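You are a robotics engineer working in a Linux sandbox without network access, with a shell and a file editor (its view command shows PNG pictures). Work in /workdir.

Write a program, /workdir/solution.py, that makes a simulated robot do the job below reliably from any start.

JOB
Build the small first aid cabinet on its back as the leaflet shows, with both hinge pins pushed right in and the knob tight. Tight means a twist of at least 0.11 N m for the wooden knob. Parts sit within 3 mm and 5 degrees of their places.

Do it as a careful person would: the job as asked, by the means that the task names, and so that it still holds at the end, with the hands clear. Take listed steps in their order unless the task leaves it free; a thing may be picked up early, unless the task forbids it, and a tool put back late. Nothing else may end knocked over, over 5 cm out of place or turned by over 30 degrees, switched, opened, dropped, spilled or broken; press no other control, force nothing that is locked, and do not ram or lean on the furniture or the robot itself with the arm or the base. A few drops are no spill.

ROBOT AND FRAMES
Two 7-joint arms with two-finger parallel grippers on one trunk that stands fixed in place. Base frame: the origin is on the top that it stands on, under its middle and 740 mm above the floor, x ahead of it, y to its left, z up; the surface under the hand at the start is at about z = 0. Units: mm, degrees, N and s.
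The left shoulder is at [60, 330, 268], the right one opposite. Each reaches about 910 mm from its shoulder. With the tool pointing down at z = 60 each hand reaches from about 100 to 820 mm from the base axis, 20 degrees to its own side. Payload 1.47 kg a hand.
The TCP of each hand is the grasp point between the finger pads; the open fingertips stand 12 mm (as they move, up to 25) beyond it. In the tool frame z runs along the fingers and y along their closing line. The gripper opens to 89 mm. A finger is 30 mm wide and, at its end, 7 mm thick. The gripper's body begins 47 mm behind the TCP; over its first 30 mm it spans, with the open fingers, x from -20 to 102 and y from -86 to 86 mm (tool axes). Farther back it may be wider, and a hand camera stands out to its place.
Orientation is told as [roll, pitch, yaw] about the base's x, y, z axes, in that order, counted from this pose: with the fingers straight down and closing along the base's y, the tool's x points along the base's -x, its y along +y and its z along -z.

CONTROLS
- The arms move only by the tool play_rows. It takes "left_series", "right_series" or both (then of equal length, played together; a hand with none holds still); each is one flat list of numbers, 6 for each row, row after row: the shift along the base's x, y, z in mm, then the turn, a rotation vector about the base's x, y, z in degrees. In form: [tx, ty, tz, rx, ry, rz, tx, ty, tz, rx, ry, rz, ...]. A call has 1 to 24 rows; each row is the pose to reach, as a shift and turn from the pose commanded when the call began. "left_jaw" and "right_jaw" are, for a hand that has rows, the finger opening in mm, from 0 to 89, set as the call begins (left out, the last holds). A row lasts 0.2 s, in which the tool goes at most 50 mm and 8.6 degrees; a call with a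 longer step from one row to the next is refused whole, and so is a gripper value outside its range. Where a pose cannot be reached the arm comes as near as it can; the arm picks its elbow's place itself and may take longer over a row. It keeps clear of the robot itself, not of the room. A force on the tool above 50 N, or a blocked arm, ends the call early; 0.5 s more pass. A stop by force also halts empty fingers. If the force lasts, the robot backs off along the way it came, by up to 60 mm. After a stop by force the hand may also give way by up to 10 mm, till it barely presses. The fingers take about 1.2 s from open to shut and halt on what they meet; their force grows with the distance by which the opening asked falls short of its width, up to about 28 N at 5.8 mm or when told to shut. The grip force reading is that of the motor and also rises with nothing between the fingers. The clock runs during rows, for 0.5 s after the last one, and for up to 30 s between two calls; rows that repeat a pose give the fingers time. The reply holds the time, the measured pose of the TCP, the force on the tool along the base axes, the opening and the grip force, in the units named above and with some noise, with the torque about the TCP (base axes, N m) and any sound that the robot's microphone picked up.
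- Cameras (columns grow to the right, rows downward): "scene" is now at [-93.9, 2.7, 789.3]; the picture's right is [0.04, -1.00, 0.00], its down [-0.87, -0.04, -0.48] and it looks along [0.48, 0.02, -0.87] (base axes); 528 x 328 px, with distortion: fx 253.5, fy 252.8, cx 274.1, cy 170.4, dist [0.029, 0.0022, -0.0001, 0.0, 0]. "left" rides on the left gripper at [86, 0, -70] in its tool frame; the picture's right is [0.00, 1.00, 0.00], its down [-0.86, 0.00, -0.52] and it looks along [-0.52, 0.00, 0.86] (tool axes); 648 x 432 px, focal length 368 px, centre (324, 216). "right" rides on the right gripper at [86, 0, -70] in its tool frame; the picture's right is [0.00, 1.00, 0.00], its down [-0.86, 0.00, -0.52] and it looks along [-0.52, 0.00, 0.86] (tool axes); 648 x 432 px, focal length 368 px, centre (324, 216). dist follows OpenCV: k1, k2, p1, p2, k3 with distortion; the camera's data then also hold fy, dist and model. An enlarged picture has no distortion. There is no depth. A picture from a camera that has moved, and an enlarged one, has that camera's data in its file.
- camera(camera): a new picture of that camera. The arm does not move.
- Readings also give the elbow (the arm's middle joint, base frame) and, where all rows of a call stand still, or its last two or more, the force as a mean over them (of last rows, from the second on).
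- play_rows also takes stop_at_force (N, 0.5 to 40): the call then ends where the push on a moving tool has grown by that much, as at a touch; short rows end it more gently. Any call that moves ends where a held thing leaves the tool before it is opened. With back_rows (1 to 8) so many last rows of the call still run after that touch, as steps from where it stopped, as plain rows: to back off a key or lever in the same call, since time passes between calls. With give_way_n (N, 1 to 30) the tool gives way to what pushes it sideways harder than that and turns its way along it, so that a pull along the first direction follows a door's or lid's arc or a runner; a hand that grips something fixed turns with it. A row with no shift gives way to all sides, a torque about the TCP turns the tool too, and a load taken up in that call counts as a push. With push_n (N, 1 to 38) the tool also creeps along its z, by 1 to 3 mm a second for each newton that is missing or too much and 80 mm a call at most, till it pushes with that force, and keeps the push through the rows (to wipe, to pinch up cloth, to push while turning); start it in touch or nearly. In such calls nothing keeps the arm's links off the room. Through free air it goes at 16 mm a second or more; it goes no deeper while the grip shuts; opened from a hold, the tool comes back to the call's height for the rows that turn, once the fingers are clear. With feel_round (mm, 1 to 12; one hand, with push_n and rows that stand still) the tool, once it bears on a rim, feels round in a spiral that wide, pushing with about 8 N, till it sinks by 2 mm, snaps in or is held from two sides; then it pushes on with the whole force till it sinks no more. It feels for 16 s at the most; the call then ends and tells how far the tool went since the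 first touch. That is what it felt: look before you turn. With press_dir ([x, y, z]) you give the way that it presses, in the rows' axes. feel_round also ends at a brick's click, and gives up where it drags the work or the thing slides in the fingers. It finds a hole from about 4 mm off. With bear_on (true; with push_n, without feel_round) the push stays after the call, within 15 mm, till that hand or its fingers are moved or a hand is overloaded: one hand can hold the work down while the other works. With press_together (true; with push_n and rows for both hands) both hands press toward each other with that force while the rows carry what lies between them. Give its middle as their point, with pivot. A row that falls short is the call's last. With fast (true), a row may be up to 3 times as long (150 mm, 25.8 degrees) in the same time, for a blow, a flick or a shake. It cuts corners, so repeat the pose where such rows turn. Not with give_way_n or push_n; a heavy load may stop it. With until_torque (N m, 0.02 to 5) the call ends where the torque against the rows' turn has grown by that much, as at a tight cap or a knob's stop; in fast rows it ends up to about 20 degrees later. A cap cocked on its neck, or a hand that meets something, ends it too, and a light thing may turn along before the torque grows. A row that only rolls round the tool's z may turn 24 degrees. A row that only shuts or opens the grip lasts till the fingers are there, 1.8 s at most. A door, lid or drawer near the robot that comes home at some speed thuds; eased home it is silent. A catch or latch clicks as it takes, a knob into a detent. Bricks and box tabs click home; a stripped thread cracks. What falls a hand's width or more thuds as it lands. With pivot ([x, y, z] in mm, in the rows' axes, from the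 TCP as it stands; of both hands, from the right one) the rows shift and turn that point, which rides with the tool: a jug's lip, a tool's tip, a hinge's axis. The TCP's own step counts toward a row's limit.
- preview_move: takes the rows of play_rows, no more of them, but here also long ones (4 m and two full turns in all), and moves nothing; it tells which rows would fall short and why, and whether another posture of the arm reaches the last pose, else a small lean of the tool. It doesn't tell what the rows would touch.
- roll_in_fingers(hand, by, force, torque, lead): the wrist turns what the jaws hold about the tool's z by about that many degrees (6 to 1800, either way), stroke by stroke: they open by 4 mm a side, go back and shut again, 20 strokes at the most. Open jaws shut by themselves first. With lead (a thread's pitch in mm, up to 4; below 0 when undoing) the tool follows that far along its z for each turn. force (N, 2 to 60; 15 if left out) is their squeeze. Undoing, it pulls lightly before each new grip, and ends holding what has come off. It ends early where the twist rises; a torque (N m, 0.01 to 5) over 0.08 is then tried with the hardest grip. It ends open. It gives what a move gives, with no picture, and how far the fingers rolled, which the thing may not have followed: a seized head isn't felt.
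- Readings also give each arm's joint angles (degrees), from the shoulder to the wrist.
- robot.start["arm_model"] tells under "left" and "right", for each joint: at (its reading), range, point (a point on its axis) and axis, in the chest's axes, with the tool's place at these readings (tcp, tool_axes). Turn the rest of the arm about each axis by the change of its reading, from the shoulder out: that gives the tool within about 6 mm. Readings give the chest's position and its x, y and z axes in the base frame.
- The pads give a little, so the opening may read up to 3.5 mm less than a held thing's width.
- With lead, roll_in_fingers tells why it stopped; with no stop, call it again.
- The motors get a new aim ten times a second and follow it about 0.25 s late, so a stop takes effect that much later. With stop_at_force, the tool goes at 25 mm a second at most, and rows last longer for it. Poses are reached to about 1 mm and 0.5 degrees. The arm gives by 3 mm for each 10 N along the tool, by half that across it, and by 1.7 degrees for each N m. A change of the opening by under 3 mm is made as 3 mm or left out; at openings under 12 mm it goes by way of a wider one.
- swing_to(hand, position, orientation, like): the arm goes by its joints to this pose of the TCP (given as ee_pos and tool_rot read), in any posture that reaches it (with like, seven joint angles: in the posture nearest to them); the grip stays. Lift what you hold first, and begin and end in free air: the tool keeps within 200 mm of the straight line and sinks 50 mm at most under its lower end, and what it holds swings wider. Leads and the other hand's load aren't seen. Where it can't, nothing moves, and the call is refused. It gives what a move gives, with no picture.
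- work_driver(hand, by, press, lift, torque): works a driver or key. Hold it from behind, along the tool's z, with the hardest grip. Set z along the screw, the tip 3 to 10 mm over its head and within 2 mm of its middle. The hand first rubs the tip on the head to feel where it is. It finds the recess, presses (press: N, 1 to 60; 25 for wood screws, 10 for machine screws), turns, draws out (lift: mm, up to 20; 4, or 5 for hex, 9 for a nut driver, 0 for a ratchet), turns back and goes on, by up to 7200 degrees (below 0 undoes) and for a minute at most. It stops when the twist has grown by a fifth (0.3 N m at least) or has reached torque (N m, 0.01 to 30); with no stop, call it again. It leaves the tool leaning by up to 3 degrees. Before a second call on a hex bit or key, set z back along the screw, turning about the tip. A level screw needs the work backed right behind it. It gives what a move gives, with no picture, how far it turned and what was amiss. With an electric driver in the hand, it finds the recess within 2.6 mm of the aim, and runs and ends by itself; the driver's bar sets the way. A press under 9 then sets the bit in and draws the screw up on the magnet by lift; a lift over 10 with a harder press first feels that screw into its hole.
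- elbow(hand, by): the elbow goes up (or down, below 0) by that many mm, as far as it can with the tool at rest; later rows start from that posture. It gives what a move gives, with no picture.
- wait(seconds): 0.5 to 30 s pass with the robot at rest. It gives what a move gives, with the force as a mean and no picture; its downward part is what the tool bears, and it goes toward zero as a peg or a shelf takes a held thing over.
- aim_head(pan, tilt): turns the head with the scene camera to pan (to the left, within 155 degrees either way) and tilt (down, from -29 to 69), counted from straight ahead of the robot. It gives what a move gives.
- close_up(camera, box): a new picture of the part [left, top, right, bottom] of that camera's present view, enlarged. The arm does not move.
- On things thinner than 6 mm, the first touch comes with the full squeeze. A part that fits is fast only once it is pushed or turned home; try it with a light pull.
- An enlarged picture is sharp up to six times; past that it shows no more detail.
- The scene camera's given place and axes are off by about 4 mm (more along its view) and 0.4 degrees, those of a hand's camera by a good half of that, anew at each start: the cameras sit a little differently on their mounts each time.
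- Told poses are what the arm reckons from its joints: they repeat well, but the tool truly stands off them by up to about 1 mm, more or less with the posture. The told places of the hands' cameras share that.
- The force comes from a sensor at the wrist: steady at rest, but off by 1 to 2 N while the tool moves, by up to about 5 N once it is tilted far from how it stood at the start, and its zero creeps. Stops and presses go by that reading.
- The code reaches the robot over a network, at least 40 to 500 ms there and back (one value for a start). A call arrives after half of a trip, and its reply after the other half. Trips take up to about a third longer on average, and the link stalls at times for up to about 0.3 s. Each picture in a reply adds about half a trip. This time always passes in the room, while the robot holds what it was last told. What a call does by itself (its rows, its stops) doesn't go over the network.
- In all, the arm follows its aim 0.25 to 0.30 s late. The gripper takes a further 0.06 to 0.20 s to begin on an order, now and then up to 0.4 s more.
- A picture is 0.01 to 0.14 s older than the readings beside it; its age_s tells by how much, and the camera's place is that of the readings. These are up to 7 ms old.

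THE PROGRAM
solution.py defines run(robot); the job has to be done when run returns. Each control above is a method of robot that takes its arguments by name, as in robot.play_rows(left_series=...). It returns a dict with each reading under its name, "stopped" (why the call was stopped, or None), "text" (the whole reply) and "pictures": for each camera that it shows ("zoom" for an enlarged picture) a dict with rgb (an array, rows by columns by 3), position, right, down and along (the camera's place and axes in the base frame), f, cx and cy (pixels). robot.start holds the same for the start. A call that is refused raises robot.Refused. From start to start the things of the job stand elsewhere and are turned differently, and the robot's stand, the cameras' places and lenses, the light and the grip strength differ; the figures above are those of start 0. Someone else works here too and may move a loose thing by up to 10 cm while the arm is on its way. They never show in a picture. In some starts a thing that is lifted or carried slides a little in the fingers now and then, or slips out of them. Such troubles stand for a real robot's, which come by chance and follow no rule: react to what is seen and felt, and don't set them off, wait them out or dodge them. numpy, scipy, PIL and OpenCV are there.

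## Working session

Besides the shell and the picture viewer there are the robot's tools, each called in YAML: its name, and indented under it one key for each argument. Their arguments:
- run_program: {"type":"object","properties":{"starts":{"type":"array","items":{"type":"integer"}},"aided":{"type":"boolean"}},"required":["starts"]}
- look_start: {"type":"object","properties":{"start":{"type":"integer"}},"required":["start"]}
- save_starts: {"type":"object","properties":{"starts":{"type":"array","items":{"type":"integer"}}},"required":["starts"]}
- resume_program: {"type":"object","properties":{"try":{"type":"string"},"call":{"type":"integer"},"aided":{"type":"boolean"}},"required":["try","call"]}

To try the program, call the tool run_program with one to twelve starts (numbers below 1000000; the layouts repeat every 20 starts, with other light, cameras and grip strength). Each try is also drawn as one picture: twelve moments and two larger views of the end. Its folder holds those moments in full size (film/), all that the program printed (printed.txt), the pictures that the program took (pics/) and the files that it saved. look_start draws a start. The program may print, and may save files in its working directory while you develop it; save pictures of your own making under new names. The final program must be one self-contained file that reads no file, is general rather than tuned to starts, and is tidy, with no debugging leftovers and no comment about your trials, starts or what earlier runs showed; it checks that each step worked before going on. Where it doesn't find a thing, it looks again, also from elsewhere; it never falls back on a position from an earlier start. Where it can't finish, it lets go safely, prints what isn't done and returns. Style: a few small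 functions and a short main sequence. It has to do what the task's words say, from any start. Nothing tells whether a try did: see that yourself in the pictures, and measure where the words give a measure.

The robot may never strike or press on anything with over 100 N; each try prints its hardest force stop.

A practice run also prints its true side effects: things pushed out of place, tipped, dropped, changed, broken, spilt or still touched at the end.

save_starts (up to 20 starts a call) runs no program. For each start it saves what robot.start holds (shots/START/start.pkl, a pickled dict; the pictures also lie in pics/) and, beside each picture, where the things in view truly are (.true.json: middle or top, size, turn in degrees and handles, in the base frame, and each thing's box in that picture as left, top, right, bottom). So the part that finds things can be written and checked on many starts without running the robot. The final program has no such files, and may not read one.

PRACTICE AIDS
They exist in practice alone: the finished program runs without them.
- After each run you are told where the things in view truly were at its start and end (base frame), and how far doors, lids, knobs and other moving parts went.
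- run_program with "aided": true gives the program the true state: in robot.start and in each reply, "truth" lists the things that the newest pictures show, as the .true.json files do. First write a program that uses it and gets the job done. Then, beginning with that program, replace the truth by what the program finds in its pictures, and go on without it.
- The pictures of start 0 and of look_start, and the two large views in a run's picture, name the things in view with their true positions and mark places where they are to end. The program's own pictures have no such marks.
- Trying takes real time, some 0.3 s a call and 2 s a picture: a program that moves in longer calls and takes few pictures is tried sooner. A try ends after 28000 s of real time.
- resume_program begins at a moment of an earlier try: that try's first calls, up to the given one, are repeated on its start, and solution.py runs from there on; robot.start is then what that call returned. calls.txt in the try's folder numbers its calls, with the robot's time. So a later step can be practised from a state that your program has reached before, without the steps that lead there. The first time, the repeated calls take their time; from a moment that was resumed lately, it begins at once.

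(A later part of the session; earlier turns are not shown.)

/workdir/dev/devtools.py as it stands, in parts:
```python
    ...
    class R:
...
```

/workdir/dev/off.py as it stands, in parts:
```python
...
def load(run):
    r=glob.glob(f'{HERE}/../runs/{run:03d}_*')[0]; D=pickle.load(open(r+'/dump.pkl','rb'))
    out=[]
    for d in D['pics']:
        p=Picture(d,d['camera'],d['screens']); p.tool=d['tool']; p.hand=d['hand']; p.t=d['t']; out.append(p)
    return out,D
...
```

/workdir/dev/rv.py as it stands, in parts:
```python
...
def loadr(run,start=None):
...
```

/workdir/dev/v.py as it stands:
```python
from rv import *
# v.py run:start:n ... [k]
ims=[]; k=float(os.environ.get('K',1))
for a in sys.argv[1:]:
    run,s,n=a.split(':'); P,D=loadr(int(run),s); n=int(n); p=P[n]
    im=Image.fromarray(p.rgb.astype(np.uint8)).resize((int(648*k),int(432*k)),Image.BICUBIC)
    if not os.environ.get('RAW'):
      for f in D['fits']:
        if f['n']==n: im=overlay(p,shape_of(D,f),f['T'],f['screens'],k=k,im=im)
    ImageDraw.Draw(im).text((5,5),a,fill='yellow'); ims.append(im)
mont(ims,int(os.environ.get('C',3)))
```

```bash
cd /workdir/dev; W=260 ./lg 30 11 944 1002 | grep -v cand | cut -c1-260; echo; W=260 ./lg 30 17 1098 1175 | grep -v cand
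```

```text
 944.2 r n=4 goal [445.93 -52.9 188.9 0. 0.2 -94.3] err [0.19 0.18 0.3 -0. 0. -0.] F [-0.7 -0.4 0.3] M [0.05 -0.11 -0.01] w 59.5 q7 -79.9 
 944.2 PIC 107 right [446.1 -53.1 189.2 0. 0.2 -94.3]
 944.2 FIT refit joined pic 107 moved [0.13 0.25 0.2 0.01 -0.01 0.06] like 0.70 -> [386.41 -47.93 11.46 0.01 -0.01 -94.41]
 944.2 FIT check DOOR pic 107 moved [0.67 0. 0.21 0.02 -0.27 -0.] like 0.86 -> [386.36 -48.6 89.47 0.02 -0.27 -94.42]
 944.2 LIKE DOOR 107 0.88
 945.9 r n=3 goal [446.1 -53.1 190. 0. 0.2 -94.3] err [0.01 -0.1 -0.9 0.1 -0. -0.] F [-0.8 -0.6 0.5] M [0.09 -0.13 -0.01] w 59.5 q7 -79.9 
 947.4 l n=3 goal [330.1 439.9 299.7 -0.1 0. 90.2] err [-0. -0.1 -0. -0. 0. 0.] F [0.2 -0.1 0.7] M [0.02 0.03 0.] w 60.1 q7 -99.4 
 947.4 >> find right hinge pin
 948.9 r n=1 {'right_jaw': 89.0} goal [446. -53.1 189.1 0.1 0.2 -94.3] err [-0.1 -0.01 1.3 0. 0. -0.] F [-0.4 -0.4 0.5] M [0.05 -0.07 -0.01] w 88.4 q7 -79.8 
 952.9 r n=12 goal [240.11 -445.26 244.96 0. 21. -90.] err [-0.37 0.49 -0.32 0.26 -0.2 0.09] F [-0.4 -0.3 0.7] M [-0.01 -0.03 -0.04] w 88.4 q7 -150.8 
 955.0 r n=3 goal [240.11 -445.26 244.96 0. 21. -90.] err [0.47 -0.51 0. -0.16 0.4 -0.09] F [-0.5 -0.5 0.6] M [0.02 -0.04 -0.04] w 88.4 q7 -150.8 
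 955.0 PIC 108 right [239.6 -445.7 244.8 -0.2 21.4 -90.1]
 959.6 r n=13 goal [244.74 -450.11 244.96 0. 21. -180.] err [0.5 0.39 -0.09 0. -0.3 -0.] F [-0.4 -0.5 0.7] M [0.01 -0.01 0.01] w 88.4 q7 -85.2 
 960.9 r n=3 goal [244.74 -450.11 244.96 0. 21. -180.] err [-0.45 -0.91 0.72 0.06 0.3 0.09] F [-0.5 -0.7 0.9] M [0.04 -0.02 0.02] w 88.4 q7 -85.2 
 960.9 PIC 109 right [244.9 -449.2 245.8 0.1 21.3 -179.9]
 960.9 PREVIEW 10 right hand would fall short: row 3, 4, 5, 6 (row 3: joint 3, 7 at its end (1 is at the shoulder); short by 10.0 mm and 6.0 degrees; another posture of the arm reaches the last pose)
 960.9 no reach right [111.36 -542.97 32.97 0. 0. -77.13]
 960.9 PREVIEW 10 right hand would fall short: row 3, 4, 5, 6, 7, 8, 9, 10 (row 3: joint 3, 7 at its end (1 is at the shoulder); short by 18.0 mm and 10.0 degrees; another posture of the arm reaches the last pose)
 960.9 no reach right [109.63 -543.36 33.61 4. 0. -77.13]
 960.9 >> take right hinge pin
 966.6 r n=16 goal [108.62 -523.08 190. -4. 0. -77.13] err [-0.03 2.51 -0.83 -0.5 -0.28 -0.29] F [0. -0.6 0.5] M [0.09 -0.03 -0.01] w 88.4 q7 -175.4 
 968.5 r n=5 goal [108.62 -523.08 98.61 -4. 0. -77.13] err [0.24 -0.37 -0.34 0.2 -0. 0.03] F [-0.4 -0.5 0.6] M [0.07 -0.08 0.] w 88.4 q7 -175.5 
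 970.5 r n=1 {'right_jaw': 22.0} goal [108.3 -523.4 98.3 -3.8 0. -77.1] err [0. 0.01 -0.1 -0. -0. 0.] F [-0.4 -0.6 0.6] M [0.09 -0.09 0.] w 22.4 q7 -175.5 
 970.5 PIC 110 right [108.3 -523.4 98.2 -3.8 0. -77.1]
 970.5 FIT straddle PIN pic 110 moved [-0.01 -1.26 -0.15 -0. 0. -0.71] like 0.91 -> [106.11 -525.69 12.82 -0. 0. -77.84]
 972.1 r n=3 goal [111.63 -542.91 88.45 -4. 0. -77.84] err [-0.04 -1.6 0.53 0.2 -0.02 0.24] F [-0.3 -0.3 0.6] M [0.05 -0.07 0.] w 22.4 q7 -175.6 
 975.4 r n=13 touch=6 goal [110.1 -543.2 34.1 -3.8 -0. -77.6] err [-0.69 -0.35 -0.12 -0. 0.1 0.01] F [-0.3 -0.4 0.5] M [0.05 -0.05 0.] w 22.4 q7 -174.3 
 976.9 r n=1 {'right_jaw': 0.0} goal [109.6 -542.6 34. -3.8 0.1 -77.6] err [0.41 -0. 0.2 0. -0.1 -0.01] F [0. -1. 1.] M [0.11 -0.04 -0.01] w 11.6 q7 -174.4 
 979.2 r n=19 touch=15 goal [108.32 -543.3 138.59 -0. -0.02 -77.6] err [0.69 3.2 -69.89 -3.1 0.13 -0.5] F [-0.1 -0.3 0.2] M [0.04 -0.03 -0.01] w 11.6 q7 -176.1 right hand out of reach, approached as far as the arm can: row 7 (row 7: joint 3, 7 at its end (1 is
 980.6 r n=13 touch=15 goal [108.32 -543.3 138.59 0. -0.02 -77.6] err [0.36 4.51 -58.49 -3.1 0.13 -0.4] F [0. -0.4 0.1] M [0.05 -0.02 -0.01] w 11.6 q7 -176.2 right hand out of reach, approached as far as the arm can: row 3 (row 3: joint 3, 7 at its end (1 is a
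 982.0 r n=11 touch=15 goal [108.32 -543.3 138.59 -0. -0.02 -77.6] err [0.24 5.35 -46.69 -3.2 0.04 -0.8] F [0.1 -0.7 0.2] M [0.09 0. -0.01] w 11.6 q7 -175.0 right hand out of reach, approached as far as the arm can: row 3 (row 3: joint 3, 7 at its end (1 is at
 983.1 r n=9 touch=15 goal [108.32 -543.3 138.59 0. -0.02 -77.6] err [0.54 5.29 -41.09 -2.7 -0.06 -0.9] F [-0.1 -0.7 0.] M [0.08 -0.03 -0.02] w 11.6 q7 -175.7 right hand out of reach, approached as far as the arm can: row 2 (row 2: joint 3, 7 at its end (1 is 
 984.2 r n=8 touch=15 goal [108.32 -543.3 138.59 -0. -0.02 -77.6] err [0.33 6.66 -35.49 -2.7 -0.07 -0.8] F [0.1 -0.8 0.1] M [0.12 -0.01 -0.01] w 11.6 q7 -175.6 right hand out of reach, approached as far as the arm can: row 2 (row 2: joint 3, 7 at its end (1 is
 985.3 r n=8 touch=15 goal [108.32 -543.3 138.59 0. -0.02 -77.6] err [-0.1 7.48 -30.19 -2.7 -0.07 -0.8] F [-0.2 -0.7 0.1] M [0.1 -0.05 -0.01] w 11.6 q7 -175.5 right hand out of reach, approached as far as the arm can: row 2 (row 2: joint 3, 7 at its end (1 is 
 986.5 r n=7 touch=15 goal [108.32 -543.3 138.59 0. -0.02 -77.6] err [0.51 7.45 -25.99 -2.7 -0.07 -0.8] F [-0.1 -0.6 0.1] M [0.08 -0.03 -0.01] w 11.6 q7 -175.6 right hand out of reach, approached as far as the arm can: row 2 (row 2: joint 3, 7 at its end (1 is
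 987.6 r n=6 touch=15 goal [108.32 -543.3 138.59 0. -0.02 -77.6] err [0.21 7.51 -20.89 -2.7 -0.15 -1.3] F [0.1 -0.7 0.1] M [0.08 0. -0.01] w 11.6 q7 -175.3 right hand out of reach, approached as far as the arm can: row 2 (row 2: joint 3, 7 at its end (1 is at 
 988.5 r n=5 touch=15 goal [108.32 -543.3 138.59 -0. -0.02 -77.6] err [0.27 8.21 -18.19 -2.7 -0.05 -1.3] F [0. -0.4 0.] M [0.05 -0.01 -0.01] w 11.6 q7 -175.2 right hand out of reach, approached as far as the arm can: row 1 (row 1: joint 3, 7 at its end (1 is a
 989.4 r n=5 touch=15 goal [108.32 -543.3 138.59 -0. -0.02 -77.6] err [-0.35 8.66 -15.89 -2.7 -0.05 -1.3] F [-0.1 -0.5 0.2] M [0.06 -0.03 -0.01] w 11.6 q7 -175.2 right hand out of reach, approached as far as the arm can: row 1 (row 1: joint 3, 7 at its end (1 
 990.3 r n=5 touch=15 goal [108.32 -543.3 138.59 -0. -0.02 -77.6] err [-0.08 9.42 -13.69 -2.7 -0.15 -1.3] F [-0.1 -0.4 0.2] M [0.05 -0.02 -0.01] w 11.6 q7 -175.1 right hand out of reach, approached as far as the arm can: row 1 (row 1: joint 3, 7 at its end (1 
 991.2 r n=4 touch=15 goal [108.32 -543.3 138.59 -0. -0.02 -77.6] err [-0.1 9.32 -12.69 -2.7 -0.05 -1.3] F [-0.2 -0.4 0.2] M [0.05 -0.05 -0.01] w 11.6 q7 -175.2 right hand out of reach, approached as far as the arm can: row 1 (row 1: joint 3, 7 at its end (1 i
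 991.2 TROUBLE the hinge pin does not get through
 995.1 r n=15 touch=15 goal [117.4 -541.2 195.9 -2.7 -0.1 -78.9] err [-0.32 1.48 0.27 0. -0. -0.] F [-0.1 -0.6 0.4] M [0.08 -0.03 -0.01] w 11.6 q7 -176.2 
 996.0 r n=1 goal [109.7 -543. 190. -3.8 0. -77.6] err [-0.41 8.89 6.6 1.1 -0.03 -1.3] F [0. -0.6 0.1] M [0.08 -0.02 -0.01] w 11.6 q7 -176.2 right hand out of reach, approached as far as the arm can: row 1 (row 1: joint 3, 7 at its end (1 is at the shoulder); 
 996.0 TROUBLE the right hand does not get through
 999.8 r n=15 touch=15 goal [118.7 -540.6 266. -2.7 -0.1 -78.9] err [0.19 1.5 -0.23 -0.4 0.03 -0.6] F [0. -0.7 0.1] M [0.1 -0.01 -0.01] w 11.6 q7 -175.9 
 1000.7 r n=2 goal [109.7 -543. 190. -3.8 0. -77.6] err [-0.09 6.34 67.07 0.7 -0.09 -1.81] F [0. -0.5 0.5] M [0.07 -0.01 -0.01] w 11.6 q7 -175.2 right hand out of reach, approached as far as the arm can: row 1 (row 1: joint 3, 7 at its end (1 is at the shoulde
 1000.7 TROUBLE the right hand does not get through

 1098.1 r n=13 touch=2 goal [453.5 -55.6 134.55 0. -0.2 -172.3] err [-0.03 -0.4 6.15 -0. 0. -0.] F [0.9 0.7 0.9] M [-0.1 0.17 0.] w 29.7 q7 23.8 STOP11 by as much as was asked; the commanded pose now lies on the row's line, as far along as 
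 1098.1 offset knob [0.41 0.3 0.15 0. 0.1 -0.02] touch_down
 1100.8 r n=10 touch=2 goal [453.66 -59.52 135.7 0. -0.1 -172.28] err [0.17 0.06 0.2 0.1 0.4 0.08] F [1.2 0. 0.6] M [-0.01 0.2 0.] w 29.7 q7 23.6 
 1100.8 offset knob [-0.11 -0.07 -4.8 -0.1 -0.4 0.08] probe
 1100.8 PROBE right knob True 1 [-0.11 -0.07 0.08]
 1100.8 offset knob [-0.11 -0.07 1.2 -0.1 -0.4 0.08] insert
 1102.1 r n=3 touch=8 goal [453.5 -59.6 130.7 0.1 0.3 -172.2] err [-0.73 0. 4.1 -0.1 0. 0.] F [0.7 0. 1.4] M [-0.01 0.2 0.02] w 29.7 q7 23.4 STOP3 by as much as was asked; the commanded pose now lies on the row's line, as far along as t
 1102.1 offset knob [0.6 -0.05 0.1 0. -0.4 0.08] insert
 1167.9 ROLL None [453.1, -59.2, 133.9] 44.4 ['fingers rolled: 1070.0']
 1167.9 offset None [-0.28 0.41 5.2 -0.45 -0.04 -170.32] fit_knob
 1169.6 r n=22 goal [453.54 -59.45 133.9 0. -0.04 -131.63] err [-0.12 -0.69 0.2 0.08 -0.14 121.13] F [1. 0.6 0.1] M [-0.1 0.2 0.02] w 44.4 q7 175.6 right hand out of reach, approached as far as the arm can: row 5 (row 5: joint 7 at its end (1 is at the shoulde
 1169.6 TROUBLE the right hand does not get through
 1170.5 r n=2 goal [453.1 -58.9 190. -0.1 -0.1 -10.5] err [-0.44 -0.9 -0.2 0.1 0.3 -0.1] F [1.2 0. 0.5] M [0. 0.22 0.] w 44.4 q7 175.0 
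 1171.7 r n=3 goal [453.1 -58.9 190. -0.1 -0.1 -10.5] err [0.77 0.24 -0.1 0.2 0.3 -0.1] F [1.1 0.1 0.5] M [-0.03 0.21 0.01] w 44.4 q7 175.1 
 1172.9 l n=3 goal [329.7 439.6 300.2 -0.3 -0.3 90.] err [-0. 0. 0. -0. 0. 0.] F [-0.7 -0.2 0.1] M [0.04 -0.12 0.01] w 60.0 q7 -114.0 
 1172.9 >> find right knob
 1174.5 r n=1 {'right_jaw': 89.0} goal [453.9 -58.8 189.9 0.1 0.2 -10.6] err [-0.2 -0.04 -0.1 -0.1 -0.4 0.4] F [1.1 -0.2 0.6] M [0.02 0.21 0.01] w 88.8 q7 174.8 
 1174.5 PREVIEW 5 right hand would fall short: row 2, 3, 4, 5 (row 2: joint 7 at its end (1 is at the shoulder); short by 118.0 mm and 56.0 degrees; another posture of the arm reaches the last pose)
 1174.5 no reach right [479.55 -420.49 235.66 0. 21. -180.]
 1174.5 PREVIEW 5 right hand would fall short: row 4, 5 (row 4: joint 7 at its end (1 is at the shoulder); short by 145.0 mm and 26.0 degrees; another posture of the arm reaches the last pose)
 1174.5 no reach right [480.49 -530.45 235.66 0. 21. -90.]
 1174.5 PREVIEW 4 right hand would fall short: row 2, 3, 4 (row 2: joint 7 at its end (1 is at the shoulder); short by 121.0 mm and 39.0 degrees; another posture of the arm reaches the last pose)
 1174.5 no reach right [480.49 -310.45 235.66 0. 21. -90.]
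 1174.5 PREVIEW 5 right hand would fall short: row 2, 3, 4, 5 (row 2: joint 7 at its end (1 is at the shoulder); short by 126.0 mm and 56.0 degrees; another posture of the arm reaches the last pose)
 1174.5 no reach right [589.55 -420.49 235.66 0. 21. -180.]
 1174.5 PREVIEW 5 right hand would fall short: row 2, 3, 4, 5 (row 2: joint 7 at its end (1 is at the shoulder); short by 116.0 mm and 40.0 degrees; another posture of the arm reaches the last pose)
 1174.5 no reach right [400.03 -420.67 235.66 0. 21. -135.]
 1174.5 PREVIEW 5 right hand would fall short: row 2, 3, 4, 5 (row 2: joint 7 at its end (1 is at the shoulder); short by 153.0 mm and 37.0 degrees; another posture of the arm reaches the last pose)
 1174.5 no reach right [560.03 -580.67 235.66 0. 21. -135.]
 1174.5 PREVIEW 5 right hand would fall short: row 2, 3, 4, 5 (row 2: joint 7 at its end (1 is at the shoulder); short by 75.0 mm and 41.0 degrees; another posture of the arm reaches the last pose)
 1174.5 no reach right [560.03 -260.67 235.66 0. 21. -135.]
 1174.5 PREVIEW 5 right hand would fall short: row 2, 3, 4, 5 (row 2: joint 7 at its end (1 is at the shoulder); short by 185.0 mm and 55.0 degrees; another posture of the arm reaches the last pose)
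 1174.5 no reach right [479.55 -640.49 235.66 0. 21. -180.]
 1174.5 PREVIEW 5 right hand would fall short: row 2, 3, 4, 5 (row 2: joint 7 at its end (1 is at the shoulder); short by 49.0 mm and 56.0 degrees; another posture of the arm reaches the last pose)
 1174.5 no reach right [479.55 -200.49 235.66 0. 21. -180.]
 1174.5 PREVIEW 4 right hand would fall short: row 2, 3, 4 (row 2: joint 7 at its end (1 is at the shoulder); short by 144.0 mm and 34.0 degrees; another posture of the arm reaches the last pose)
 1174.5 no reach right [480.49 -420.45 235.66 0. 21. -90.]
 1174.5 TROUBLE no knob is to be seen
```

```bash
cd /workdir; head -c 600 runs/030_start11/calls.txt; ls runs/030_start11 shots | head -40; python3 - <<'E'
import pickle,glob
f=glob.glob('/workdir/shots/*/start.pkl')[0]
d=pickle.load(open(f,'rb'))
for s in ('left','right'):
    m=d['arm_model'][s]; print(s, m.keys() if isinstance(m,dict) else type(m))
    print(m)
E
grep -h "PREVIEW" runs/030_start*/log.txt | grep -oE "joint [0-9, ]+ at its end|too [a-z]+|itself[a-z ]*" | sort | uniq -c
```

```text
1 1.2 s play_rows
2 2.5 s play_rows
3 5.8 s play_rows
4 7.1 s play_rows
5 7.3 s preview_move
6 10.8 s play_rows
7 12.1 s play_rows
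8 12.3 s camera
9 16.9 s play_rows
10 17.1 s camera
11 19.2 s play_rows
12 19.4 s camera
13 23.2 s play_rows
14 23.4 s camera
15 26.2 s play_rows
16 26.4 s camera
17 28.3 s play_rows
18 28.5 s camera
19 31.5 s play_rows
20 31.6 s camera
21 33.9 s play_rows
22 36.8 s play_rows
23 37.0 s camera
24 38.4 s play_rows
25 39.5 s play_rows
26 40.8 s play_rows
27 44.3 s play_rows
28 45.6 s play_rows
29 45.8 s preview_move
30 49.8 s play_rows
31 51.9 s play_rows
32 52.0 s caruns/030_start11:
calls.txt
dump.pkl
film
film.png
log.txt
pics
printed.txt
solution.py

shots:
0
1
10
11
12
13
14
15
16
17
18
19
2
3
4
5
6
7
8
9
left dict_keys(['at', 'range', 'point', 'axis', 'slides', 'tcp', 'tool_axes'])
{'at': [51.5, -34.99, -18.13, 127.02, -10.32, 86.63, -142.92], 'range': [[-175.0, 175.0], [-116.0, 118.0], [-175.0, 175.0], [-3.0, 181.0], [-175.0, 175.0], [-95.0, 178.0], [-175.0, 175.0]], 'point': [[60.0, 330.0, 0.0], [60.0, 330.0, 0.0], [-44.6, 461.5, 240.1], [-6.3, 439.7, 268.7], [278.3, 241.8, 324.9], [278.3, 241.8, 324.9], [339.0, 196.0, 227.9]], 'axis': [[0.0, 0.0, -1.0], [0.7826, 0.6225, 0.0], [0.3569, -0.4488, -0.8193], [0.5851, 0.7911, -0.1785], [-0.7963, 0.6021, 0.0583], [0.6031, 0.7977, 0.0003], [-0.0006, 0.0, 1.0]], 'slides': [False, False, False, False, False, False, False], 'tcp': [339.1, 196.0, 78.1], 'tool_axes': [[-1.0, 0.0001, -0.0006], [0.0001, 1.0, 0.0], [0.0006, 0.0, -1.0]]}
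right dict_keys(['at', 'range', 'point', 'axis', 'slides', 'tcp', 'tool_axes'])
{'at': [-69.61, 67.54, 104.89, 108.21, -63.88, 96.09, -136.88], 'range': [[-175.0, 175.0], [-116.0, 118.0], [-175.0, 175.0], [-3.0, 181.0], [-175.0, 175.0], [-95.0, 178.0], [-175.0, 175.0]], 'point': [[60.0, -330.0, 0.0], [60.0, -330.0, 0.0], [154.3, -583.8, 112.0], [200.1, -561.3, 124.4], [494.1, -382.5, 194.7], [494.1, -382.5, 194.7], [549.6, -330.6, 97.7]], 'axis': [[0.0, 0.0, 1.0], [0.9373, 0.3484, 0.0], [0.322, -0.8663, 0.382], [-0.3695, 0.2565, 0.8931], [0.7274, 0.678, 0.1062], [-0.6819, 0.7315, 0.0007], [-0.0004, 0.0006, -1.0]], 'slides': [False, False, False, False, False, False, False], 'tcp': [549.5, -330.5, -52.1], 'tool_axes': [[-1.0, 0.0023, 0.0004], [0.0023, 1.0, 0.0006], [-0.0004, 0.0006, -1.0]]}
      6 joint 1 at its end
     12 joint 1, 7 at its end
      2 joint 2, 4 at its end
      2 joint 3, 7 at its end
      2 joint 4 at its end
     72 joint 7 at its end
```

```bash
cd /workdir/dev; W=200 ./lg 30 0 636 700 | grep -v cand | cut -c1-200 | head -50; ./lg 30 0 700 950 "INHAND|FIT|PIC"
```

```text
 637.1 r n=3 goal [387.7 79.1 190. 0. -0.3 178.7] err [0.61 -0.59 0.2 0.1 0. -0.] F [-0.6 0.1 -0.2] M [-0.03 -0.07 0.] w 60.1 q7 48.7 
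 638.4 l n=3 goal [330.2 439. 300.3 -0.1 -0.1 89.9] err [0. -0.1 -0. 0. 0. 0.] F [0.4 -0.5 -0.5] M [0.09 0.06 0.] w 60.1 q7 -91.0 
 638.4 >> find right rail
 639.8 r n=1 {'right_jaw': 89.0} goal [387.1 79.7 190.2 0.1 -0.3 178.7] err [0. -0.2 -0.1 -0.2 -0. -0.] F [-0.5 0. -0.4] M [-0.02 -0.07 0.01] w 88.8 q7 48.6 
 643.5 r n=14 goal [192.31 -2.05 328.66 0. 21. -90.] err [0.22 0.19 0.12 0. 0. -0.] F [0.1 -1.3 -0.5] M [0.19 0.02 0.01] w 88.8 q7 -15.0 
 644.8 r n=3 goal [192.31 -2.05 328.66 0. 21. -90.] err [0.03 0.39 0.05 0.04 0. -0.09] F [0.1 -1.2 -0.6] M [0.18 0.02 0.01] w 88.8 q7 -15.0 
 644.8 PIC 93 right [192.7 -2.1 328.7 0. 21. -90.1]
 644.8 >> take right rail
 648.4 r n=5 goal [179.01 137.1 190. 0. 0. -92.54] err [-0.31 0.28 0.9 -0. 0. 0.14] F [-0.5 0.2 -0.5] M [-0.05 -0.07 0.01] w 88.8 q7 -13.3 
 650.9 r n=5 goal [179.01 137.1 91.49 0. 0. -92.54] err [-0.26 -0.92 -0.29 0. 0. 0.14] F [-0.5 0.2 -0.3] M [-0.04 -0.06 0.01] w 88.8 q7 -17.0 
 652.7 r n=1 {'right_jaw': 22.0} goal [178.1 137.4 91.2 0. 0. -92.4] err [0. -0. -0.2 0. 0. -0.] F [-0.5 0.2 -0.4] M [-0.05 -0.06 0.01] w 21.4 q7 -17.0 
 652.7 PIC 94 right [178.1 137.4 91. 0. 0. -92.4]
 652.7 FIT straddle RAIL pic 94 moved [-0.14 -0.15 -0.1 -0. -0. 0.03] like 0.94 -> [177.98 117.26 11.89 -0. -0. -92.51]
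 654.2 r n=3 goal [177.98 117.26 81.39 0. 0. -92.51] err [0.44 0.64 -0.19 0. 0. 0.11] F [-0.5 0.2 -0.2] M [-0.05 -0.06 0.01] w 21.4 q7 -17.3 
 657.4 r n=13 touch=6 goal [178.6 116.8 26.2 0. 0. -92.4] err [-0. 0.1 -0.2 0. 0. -0.] F [-0.5 0.1 -0.4] M [-0.03 -0.06 0.01] w 21.4 q7 -20.4 
 658.9 r n=1 {'right_jaw': 0.0} goal [178.7 116.8 26. 0. 0. -92.4] err [0. -0.1 -0.1 0. 0. -0.5] F [-0.6 0. -0.3] M [-0.01 -0.08 0.01] w 11.9 q7 -20.0 
 663.4 r n=17 touch=15 goal [178.6 116.8 116.9 0. 0. -92.9] err [0.01 -0.2 0.7 0. 0. 0.] F [-0.5 0.1 -0.6] M [-0.01 -0.06 0.01] w 11.9 q7 -14.5 
 669.4 r n=23 touch=4 goal [299.59 71.92 117.2 0. 0. -92.9] err [-0.6 0.38 -0.1 0. 0. 0.] F [-0.6 -0.1 -0.6] M [0. -0.09 0.01] w 11.9 q7 -32.4 
 674.0 r n=17 touch=4 goal [387.73 39.28 116.9 0. 0. -92.9] err [0.48 -0. -0.2 0. 0. 0.] F [-0.6 0.1 -0.7] M [-0.02 -0.07 0.01] w 11.9 q7 -45.6 
 677.9 r n=16 touch=4 goal [387.32 39.72 116.9 0. 0. 178.52] err [-0.08 -0.18 0.4 -0.2 -0.1 0.28] F [-0.4 -0.1 -0.7] M [0. -0.06 0.] w 11.9 q7 38.3 
 679.3 r n=4 touch=4 goal [387.73 55.72 116.9 0. 0. 178.52] err [0.53 -0.17 -0. -0.1 -0.1 -0.12] F [-0.6 -0.1 -0.6] M [0.01 -0.09 0.01] w 11.9 q7 39.1 
 679.3 >> insert right
 680.2 r n=1 {'right_jaw': 0.0} goal [387.2 55.9 116.9 -0.1 -0.1 178.4] err [-0. 0.1 0.1 -0. 0. -0.1] F [-0.5 -0.1 -0.7] M [0. -0.07 0.01] w 11.9 q7 39.1 
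 680.2 PIC 95 right [387.2 55.8 117. -0.1 -0.1 178.3]
 680.2 INHAND rail 95 [82.6 0.3 -6.1] tilt 0
 680.2 FIT refit joined pic 95 moved [0.1 0.09 0.53 -0.05 -0.1 -0.01] like 0.85 -> [387.84 39.61 11.43 -0.05 -0.1 -91.48]
 680.2 offset rail [0.65 -4.19 14.1 -0.1 -0.1 -0.22] touch_down
 681.6 r n=3 goal [387.72 51.61 117. 0. 0. 178.52] err [0.21 0.12 -0.3 0.4 -0.1 0.39] F [-0.5 0. -0.6] M [-0.01 -0.07 0.01] w 11.9 q7 38.8 
 681.6 offset rail [0.24 0.22 13.8 0.4 -0.1 0.39] touch_down
 684.1 r n=12 touch=2 goal [387.5 51.5 96.9 0.4 -0.1 178.9] err [-0.08 -0.15 6.9 -0. 0. 0.] F [-0.6 0. -0.2] M [-0.01 -0.07 0.02] w 11.9 q7 37.9 STOP9 by as much as was asked; the commanded pose now l
 684.1 offset rail [0.14 0.01 0.9 0.4 -0.1 0.39] touch_down
 686.2 r n=10 touch=2 goal [387.82 55.61 98.8 0. 0. 178.52] err [-0.08 -0.09 5.1 -0.1 0.3 -0.21] F [-0.6 -0.1 0.1] M [0.01 -0.04 0.] w 11.9 q7 38.6 STOP7 by as much as was asked; the commanded pose no
 686.2 offset rail [-0.15 -0.11 0.1 -0.1 0.3 -0.21] probe
 688.4 r n=10 touch=2 goal [387.22 55.43 98.8 0. 0. 178.52] err [-0.08 -0.07 4.7 -0.1 -0.1 -0.22] F [-0.5 0. -0.2] M [-0.01 -0.06 0.] w 11.9 q7 38.4 STOP8 by as much as was asked; the commanded pose n
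 688.4 offset rail [0.54 0.1 -0.3 -0.1 -0.1 -0.22] probe
 690.7 r n=10 touch=2 goal [388.62 55.39 98.8 0. 0. 178.52] err [0.42 0. 4.3 -0.1 -0.1 0.28] F [-0.5 0.1 0.1] M [0. -0.02 -0.01] w 11.9 q7 37.8 STOP8 by as much as was asked; the commanded pose now li
 690.7 offset rail [-0.36 0.18 -0.7 -0.1 -0.1 0.28] probe
 692.9 r n=10 touch=2 goal [388.83 55.79 98.8 0. 0. 178.52] err [-0.19 0.48 4.7 -0.2 0.1 -0.02] F [-0.6 0.2 0.] M [-0.04 -0.05 0.01] w 11.9 q7 38.3 STOP8 by as much as was asked; the commanded pose no
 692.9 offset rail [-1.21 0.23 -0.3 -0.2 0.1 -0.02] probe
 695.0 r n=10 touch=2 goal [387.44 56.22 98.8 0. 0. 178.52] err [-0.25 -0.48 4.7 0.2 0.2 -0.02] F [-0.3 0. -0.1] M [-0.01 -0.03 0.] w 11.9 q7 39.0 STOP7 by as much as was asked; the commanded pose now
 695.0 offset rail [0.1 -1.03 -0.3 0.2 0.2 -0.02] probe
 697.3 r n=10 touch=2 goal [386.83 55.84 98.8 0. 0. 178.52] err [0.21 0.65 4.1 0.2 -0.3 -0.01] F [-0.6 0. 0.3] M [-0.02 -0.04 0.02] w 11.9 q7 38.8 STOP8 by as much as was asked; the commanded pose now
 697.3 offset rail [1.29 0.5 -0.9 0.2 -0.3 -0.01] probe
 699.6 r n=10 touch=2 goal [387.03 56.03 98.8 0. 0. 178.52] err [-0.16 -0.17 4.7 -0.3 0.2 -0.01] F [-0.4 0.1 0.3] M [-0.04 -0.01 0.01] w 11.9 q7 38.8 STOP8 by as much as was asked; the commanded pose 
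 699.6 offset rail [0.58 -0.65 -0.3 -0.3 0.2 -0.01] probe
 746.7 PIC 96 right [387.6 55.9 117. -0.4 -0.2 178.3]
 746.7 INHAND rail 96 [83. 0.5 -2.4] tilt 2
 746.7 FIT refit joined pic 96 moved [0. 0.09 0.17 -0.03 -0.07 0.04] like 0.86 -> [387.93 39.6 11.07 -0.03 -0.07 -91.45]
 813.3 PIC 97 right [387.7 55.7 117.2 -0.6 -0.3 178.1]
 813.3 INHAND rail 97 [83.1 0.6 -3.] tilt 4
 813.3 FIT refit joined pic 97 moved [-0.15 -0.12 0.3 -0.06 -0.08 0.] like 0.85 -> [387.81 39.76 11.2 -0.06 -0.08 -91.44]
 904.6 PIC 98 right [207.7 -21.7 328.3 0.4 20.7 -179.7]
 912.4 PIC 99 right [176.4 54.1 91.6 -0.1 -0.1 -93.3]
 912.4 FIT straddle RAIL pic 99 moved [0.01 0.43 -0.04 0. 0.01 -0.16] like 0.94 -> [174.31 34.47 11.96 0. 0.01 86.78]
 939.4 PIC 100 right [388.1 55.7 117.4 -0.1 -0.1 178.9]
 939.4 INHAND rail 100 [-0.6 0.2 -5.8] tilt 0
 939.4 FIT refit joined pic 100 moved [0.27 0.05 0.29 -0.04 -0.1 0.05] like 0.85 -> [387.86 39.49 11.19 -0.04 -0.1 -91.39]
```

```bash
cd /workdir/dev; RAW=1 C=3 K=0.7 python3 v.py 30:0:93 30:0:94 30:0:95 30:0:98 30:0:99 30:0:100; python3 - <<'E'
from rv import *
P,D=loadr(30,0)
for n in (93,94,95,96,98):
    print(n,[(x['centre'],x.get('turned',x.get('yaw'))) for x in D['pics'][n]['truth'] if 'rail' in x['name']])
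E
```

```text
93 [([178.0, 117.0, 6.0], -2.0), ([390.0, 139.0, 72.0], -91.0), ([265.0, 73.0, 6.0], -1.0)]
94 [([178.0, 117.0, 6.0], -2.0), ([390.0, 139.0, 72.0], -91.0), ([265.0, 73.0, 6.0], -1.0)]
95 [([305.0, 58.0, 97.0], -92.0), ([390.0, 139.0, 72.0], -91.0), ([265.0, 73.0, 6.0], -1.0)]
96 [([305.0, 58.0, 100.0], -92.0), ([389.0, 139.0, 72.0], -91.0), ([265.0, 73.0, 6.0], -1.0)]
98 [([174.0, 34.0, 6.0], -3.0), ([389.0, 139.0, 72.0], -91.0), ([265.0, 73.0, 6.0], -1.0)]
```

View /workdir/pics/a.png

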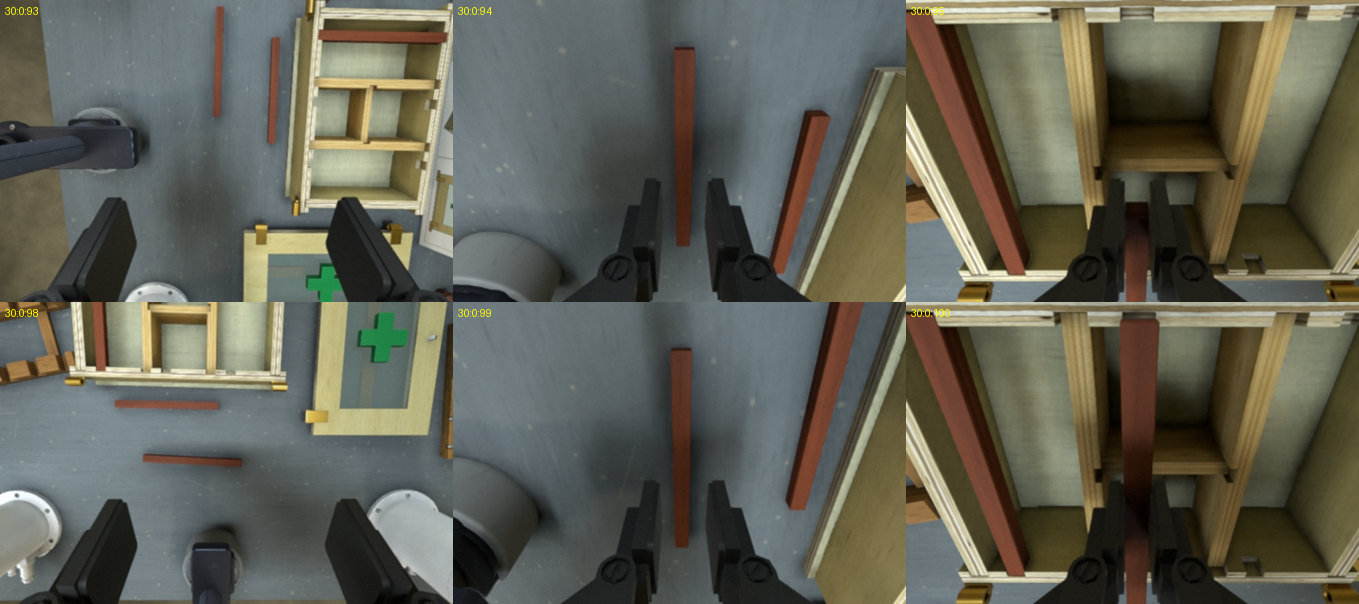

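```bash
cd /workdir/dev; W=200 ./lg 30 0 1100 1135 | grep -v cand | cut -c1-200; echo; ./lg 30 0 1188 1212 "offset|INHAND|touch=[238]"; echo; ./lg 30 0 1296 1304; ./lg 30 9 1206 1215;  ./lg 30 4 698 707
```

```text
 1104.6 r n=23 touch=4 goal [401.06 10.24 134.09 0. -0.12 179.9] err [-0.04 -0.36 0.31 -0. -0.08 -0.] F [-0.2 -0.2 -3.2] M [0.01 -0.01 0.03] w 66.0 q7 2.7 
 1106.6 r n=6 touch=4 goal [405.69 39.27 134.08 0. -0.1 179.9] err [0.09 0.27 -0.68 0.1 -0. 0.] F [-0.2 -0.1 -3.3] M [-0.01 -0.02 0.03] w 66.0 q7 6.1 
 1110.4 r n=16 touch=4 goal [405.75 39.22 134.08 0. -0.1 -91.39] err [0.21 0.26 0.32 -0.4 0. -0.41] F [-0.1 -0.1 -3.2] M [0. 0. 0.03] w 66.0 q7 -77.0 
 1111.3 r n=1 {'right_jaw': 0.0} goal [406. 39. 134.4 -0.4 -0.1 -91.8] err [0. -0. 0. 0.1 0. -0.] F [-0.2 0. -3.4] M [-0.01 -0.02 0.03] w 66.0 q7 -77.0 
 1111.3 PIC 113 right [406. 39. 134.4 -0.3 -0.1 -91.8]
 1111.3 INHAND door 113 [0.3 -6.9 0.8] tilt 0
 1111.3 FIT refit joined pic 113 moved [-0.07 -0.18 -0.03 0. -0. -0.06] like 0.24 -> [387.57 39.78 10.87 0. -0. -91.45]
 1111.3 offset door [0.26 0.34 26.32 -0.3 0. -0.35] touch_down
 1112.7 r n=3 goal [405.56 39.27 134.4 0. -0.1 -91.45] err [-0.64 0.32 0. 0.1 0. 0.15] F [0. -0.1 -3.3] M [-0.01 0.01 0.03] w 66.0 q7 -77.3 
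 1112.7 offset door [-0.64 0.36 26.32 0.1 0. 0.15] touch_down
 1116.8 r n=19 touch=5 goal [405.9 39.9 102.08 0.1 -0.1 -91.3] err [0.11 -0.09 6.52 0. -0. 0.] F [-0.1 0.2 -2.1] M [-0.08 0.12 -0.01] w 66.0 q7 -78.5 STOP18 by as much as was asked; the commanded pose
 1116.8 offset door [-0.53 0.26 0.52 0.1 0. 0.15] touch_down
 1118.3 r n=4 touch=15 goal [405.8 39.8 123.6 0.1 -0.1 -91.3] err [0.61 -0.39 -0.1 0. -0. 0.] F [-0.1 -0.2 -3.3] M [0.01 0. 0.03] w 66.0 q7 -77.7 
 1120.5 r n=8 goal [372.16 42.1 156.84 14.02 2.81 -90.74] err [0.16 0.35 0.81 0.09 -0.05 -0.15] F [-0.3 -0.7 -3.6] M [0.09 -0.04 0.05] w 66.0 q7 -74.5 
 1122.8 r n=8 touch=3 goal [375.93 41.81 143.15 14.1 2.8 -90.9] err [-0.34 -0.36 -0.9 0. 0. -0.] F [-0.3 -0.7 -3.5] M [0.08 -0.03 0.05] w 66.0 q7 -75.2 
 1125.1 r n=9 touch=2 goal [375.57 33.2 142.2 14.1 2.8 -90.9] err [-2.83 0.48 0.36 0. 0.07 -0.12] F [-0.2 0.2 -4.] M [0.17 -0.06 -0.02] w 66.0 q7 -75.8 STOP9 by as much as was asked; the commanded pos
 1129.6 r n=18 touch=8 goal [387.53 38.2 109.6 0. -0.1 -91.45] err [0.11 -0.33 4.7 1.5 0. 0.15] F [0.2 -0.1 -1.] M [-0.02 0.19 -0.06] w 66.0 q7 -76.5 STOP18 by as much as was asked; the commanded pose
 1131.0 r n=5 touch=4 goal [387.2 38.1 110.3 1.5 -0.1 -91.3] err [0.02 -0.49 4.21 0. 0. -0.] F [0.1 0.2 -1.6] M [0.05 0.11 0.01] w 66.0 q7 -76.4 STOP4 by as much as was asked; the commanded pose now l
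 1131.0 offset door [1.65 -0.41 5.91 1.5 0. 0.15] fit_door
 1131.0 TROUBLE the door does not lie flat
 1134.9 r n=16 touch=15 goal [386.6 38.1 184.5 1.5 -0.1 -91.3] err [0.1 -0.11 -0.3 0.5 0.1 -0.] F [-0.2 -0.3 -3.4] M [0.02 -0.02 0.03] w 66.0 q7 -73.3 

 1190.7 INHAND door 116 [0.4 -6.8 0.4] tilt 0
 1190.7 offset door [-0.88 0.27 25.67 -0.1 -0.1 -0.29] touch_down
 1192.2 offset door [0.22 0.29 25.87 -0.1 -0.1 -0.29] touch_down
 1196.3 offset door [0.29 0.4 0.47 -0.1 0. -0.39] touch_down
 1202.2 r n=8 touch=3 goal [375.53 42.12 142.95 14.2 3.1 -90.4] err [-0.28 0.05 -0.08 -0.01 0.02 0.1] F [-0.1 -0.6 -3.5] M [0.07 -0.01 0.06] w 66.0 q7 -74.9 
 1204.3 r n=9 touch=2 goal [375.39 33.4 142.9 14.2 3.1 -90.3] err [-3.78 -0.04 -0.51 0.11 0.24 -0.27] F [-0.1 0.6 -4.1] M [0.21 -0.06 -0.05] w 66.0 q7 -75.3 STOP7 by as much as was asked; the commanded pose now
 1208.7 r n=18 touch=8 goal [387.55 39.21 109.8 0. 0.2 -91.31] err [0.11 -0.05 -0.1 0.1 0.1 0.21] F [-0.2 -0.4 -3.3] M [0.03 -0.01 0.04] w 66.0 q7 -76.4 
 1210.2 offset door [1.31 0.05 -0. -0. 0. 0.11] fit_door

 1296.6 r n=5 goal [253.14 -414.75 99.5 -12. 0. -84.74] err [-0.98 -0.46 0.93 -0.2 0.21 -0.02] F [0.3 0.4 0.] M [-0.07 0.06 0.04] w 88.8 q7 -138.9 
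 1298.4 r n=1 {'right_jaw': 22.0} goal [252.8 -413.8 100.5 -12.2 0.2 -84.8] err [-0.01 -0.08 -0.12 -0. 0. -0.] F [0.3 0.4 0.] M [-0.08 0.06 0.04] w 21.4 q7 -138.9 
 1298.4 PIC 126 right [252.7 -413.8 100.4 -12.2 0.2 -84.8]
 1298.4 FIT straddle PIN pic 126 moved [0.09 -0.33 -0.09 -0. 0. -0.31] like 0.87 -> [247.62 -417.35 12.87 -0. 0. -85.05]
 1299.8 r n=3 goal [254.57 -434.82 89.41 -12. 0. -85.05] err [-0.59 0.44 -0.22 0.3 -0.35 0.18] F [0.3 0.4 -0.1] M [-0.08 0.07 0.04] w 21.4 q7 -140.8 
 1302.9 r n=12 touch=6 goal [254.9 -434.2 34.1 -11.7 -0.3 -84.8] err [1.36 -0.32 3.4 -0. 0.02 -0.1] F [-0.4 0.1 1.6] M [-0.1 0.05 0.03] w 21.1 q7 -138.3 STOP12 by as much as was asked; the commanded pose now li
 1302.9 TROUBLE the fingers met something beside the hinge pin
 1206.3 r n=4 goal [280.57 -408.01 190. -12. 0. -103.02] err [0.12 -0.03 -0.52 0.2 -0.18 -0.12] F [-0.1 -0.3 -0.6] M [0.02 0.01 -0.03] w 88.5 q7 -42.9 
 1208.0 r n=5 goal [280.57 -408.01 99.54 -12. 0. -103.02] err [-0.26 -0.18 -0.28 0. 0.31 -0.01] F [0. 0.1 0.2] M [-0.03 0.01 -0.03] w 88.5 q7 -43.1 
 1209.8 r n=1 {'right_jaw': 22.0} goal [280.4 -407.7 99.3 -12. 0.3 -103.1] err [0. -0. -0. -0. -0.04 0.2] F [-0.1 -0.2 0.] M [0. 0.01 -0.03] w 21.5 q7 -43.3 
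 1209.8 PIC 173 right [280.4 -407.7 99.3 -12. 0.3 -102.9]
 1209.8 FIT straddle PIN pic 173 moved [0.65 -0.62 -0.06 0. 0. 1.03] like 0.92 -> [274.09 -409.23 12.95 0. 0. -101.99]
 1211.1 r n=3 goal [275.65 -427.96 89.48 -12. 0. -101.99] err [0.11 0.17 0.06 0. -0.12 0.07] F [0.2 -0.1 -0.1] M [-0.01 0.05 -0.03] w 21.5 q7 -47.5 
 1214.3 r n=13 touch=6 goal [275.8 -428.1 34.5 -12. -0.1 -101.9] err [0.16 -0.41 3.08 0.1 0. -0.] F [-0.1 0.2 0.6] M [-0.05 0. -0.02] w 21.2 q7 -46.9 STOP13 by as much as was asked; the commanded pose now lies 
 1214.3 TROUBLE the fingers met something beside the hinge pin
 698.3 l n=14 goal [141.4 -66.61 190. 0. 0. 80.69] err [0.37 0.87 0.4 -0.1 0. -0.09] F [-0.1 -0.6 -0.2] M [0.09 -0.04 0.] w 60.5 q7 -34.6 
 700.1 l n=5 goal [141.4 -66.61 91.48 0. 0. 80.69] err [-0.34 -0.97 -0.88 0.1 0.1 -0.09] F [0. -0.2 -0.6] M [0.03 -0.02 0.01] w 60.5 q7 -18.9 
 701.7 l n=1 {'left_jaw': 22.0} goal [142.3 -67.1 90.6 0.1 0.1 80.6] err [-0.03 0.2 1.1 -0. 0.1 -0.] F [-0.2 -0.4 -0.4] M [0.07 -0.05 0.] w 22.4 q7 -19.2 
 701.7 PIC 91 left [142.1 -67.1 91.7 0.1 0.2 80.6]
 701.7 FIT straddle RAIL pic 91 moved [-0.6 0.6 -0.13 0. 0. -0.18] like 0.94 -> [145.32 -46.38 11.85 0. 0. -99.49]
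 703.4 l n=3 goal [145.32 -46.38 81.35 0. 0. 80.51] err [0.09 -0.07 0.05 0.1 -0.3 0.09] F [-0.2 -0.4 -0.1] M [0.07 -0.05 0.] w 22.4 q7 -24.1 
 706.3 l n=12 touch=6 goal [145.4 -46.3 26.4 0.1 -0.3 80.6] err [-0.22 0.48 10.5 -0.1 -0. -0.1] F [-0.9 -0.3 1.9] M [0.06 -0.04 0.] w 22.1 q7 -5.6 STOP11 by as much as was asked; the commanded pose now lies on 
 706.3 TROUBLE the fingers met something beside the rail
```

```bash
cd /workdir/dev; grep -h -A1 -E "PREVIEW.*joint (2, )?4" ../runs/030_start*/log.txt | cut -c1-230; python3 - <<'E'
import pickle,numpy as np
from scipy.spatial.transform import Rotation as R
from scipy.optimize import least_squares
d=pickle.load(open('/workdir/shots/0/start.pkl','rb'))
for side in ('right','left'):
  m=d['arm_model'][side]
  def fk(q):
    T=np.eye(4)
    for a,p,q0,qq in zip(m['axis'],m['point'],m['at'],q):
        M=np.eye(4); M[:3,:3]=R.from_rotvec(np.array(a)/np.linalg.norm(a)*(qq-q0),degrees=True).as_matrix(); M[:3,3]=p-M[:3,:3]@p; T=T@M
    return T[:3,:3]@m['tcp']+T[:3,3]+(0,0,268), T[:3,:3]@np.array(m['tool_axes']).T
  print(side,fk([-22,-10,0,110,0,75,-112]))
  if side=='left': break
  for z in (30,100,140,190,300):
    row=[]
    for r in (100,130,150,170,200,250,300,400,600,700):
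        f=lambda x:np.r_[(fk([0,x[0],0,x[1],0,x[2],0])[0]-(60+r,-330,z))[[0,2]],100*fk([0,x[0],0,x[1],0,x[2],0])[1][0,2]]
        s=least_squares(f,[0,110,75]); row.append(f"{r}:{s.x.round().astype(int).tolist()}{'' if s.cost<1 else '!'}")
    print(z,*row)
E
```

```text
  635.4   PREVIEW 10 right hand would fall short: row 4 (row 4: joint 4 at its end (1 is at the shoulder); short by 11.0 mm and 0.0 degrees; another posture of the arm reaches the last pose)
  635.4   no reach right [ 173.27 -203.7    26.5     0.      0.    -99.62]
  635.4   PREVIEW 10 right hand would fall short: row 4 (row 4: joint 4 at its end (1 is at the shoulder); short by 11.0 mm and 0.0 degrees; another posture of the arm reaches the last pose)
  635.4   no reach right [ 173.27 -203.7    26.5     0.      0.    -99.62]
--
  853.2   PREVIEW 8 right hand would fall short: row 3, 5, 6, 7, 8 (row 3: joint 2, 4 at its end (1 is at the shoulder); short by 30.0 mm and 0.0 degrees; another posture of the arm reaches the last pose)
  853.2   no reach right [ 128.69 -496.81   33.64    4.      0.   -126.06]
--
  853.2   PREVIEW 8 right hand would fall short: row 3, 4, 5, 6, 7, 8 (row 3: joint 2, 4 at its end (1 is at the shoulder); short by 60.0 mm and 0.0 degrees; another posture of the arm reaches the last pose)
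  853.2   no reach right [ 127.23 -495.75   34.16    8.      0.   -126.06]
right (array([ 476.09820872, -498.06415256,  343.2356803 ]), array([[ 0.00132876,  0.99673677,  0.08071216],
       [ 0.99946719,  0.00130885, -0.03261731],
       [-0.03261631,  0.08071244, -0.99620371]]))
30 100:[-118, 203, 100]! 130:[-96, 201, 75] 150:[-58, 194, 44] 170:[-43, 189, 34] 200:[-29, 183, 26] 250:[-15, 173, 22] 300:[-6, 164, 22] 400:[10, 144, 27] 600:[39, 95, 45] 700:[62, 55, 63]
100 100:[-118, 192, 106] 130:[-92, 189, 84] 150:[-78, 186, 72] 170:[-66, 183, 62] 200:[-51, 178, 53] 250:[-34, 170, 44] 300:[-21, 161, 40] 400:[-1, 142, 39] 600:[33, 94, 54] 700:[57, 51, 71]
140 100:[-105, 184, 101] 130:[-89, 182, 87] 150:[-79, 180, 79] 170:[-69, 178, 72] 200:[-57, 174, 63] 250:[-40, 166, 54] 300:[-27, 158, 49] 400:[-6, 139, 47] 600:[30, 91, 59] 700:[56, 47, 77]
190 100:[-95, 174, 101] 130:[-84, 173, 92] 150:[-77, 171, 86] 170:[-70, 170, 80] 200:[-60, 166, 73] 250:[-45, 160, 65] 300:[-32, 152, 59] 400:[-11, 135, 56] 600:[27, 87, 66] 700:[59, 33, 88]
300 100:[-80, 153, 107] 130:[-73, 152, 102] 150:[-69, 151, 98] 170:[-64, 150, 95] 200:[-57, 148, 90] 250:[-46, 143, 83] 300:[-35, 137, 79] 400:[-15, 121, 74] 600:[26, 71, 83] 700:[56, 23, 95]!
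left (array([476.15572529, 498.1756128 , 343.30181143]), array([[ 0.00149028, -0.99671398,  0.08098791],
       [-0.99946505,  0.0011638 ,  0.03271434],
       [-0.03270109, -0.08099318, -0.99617905]]))
```

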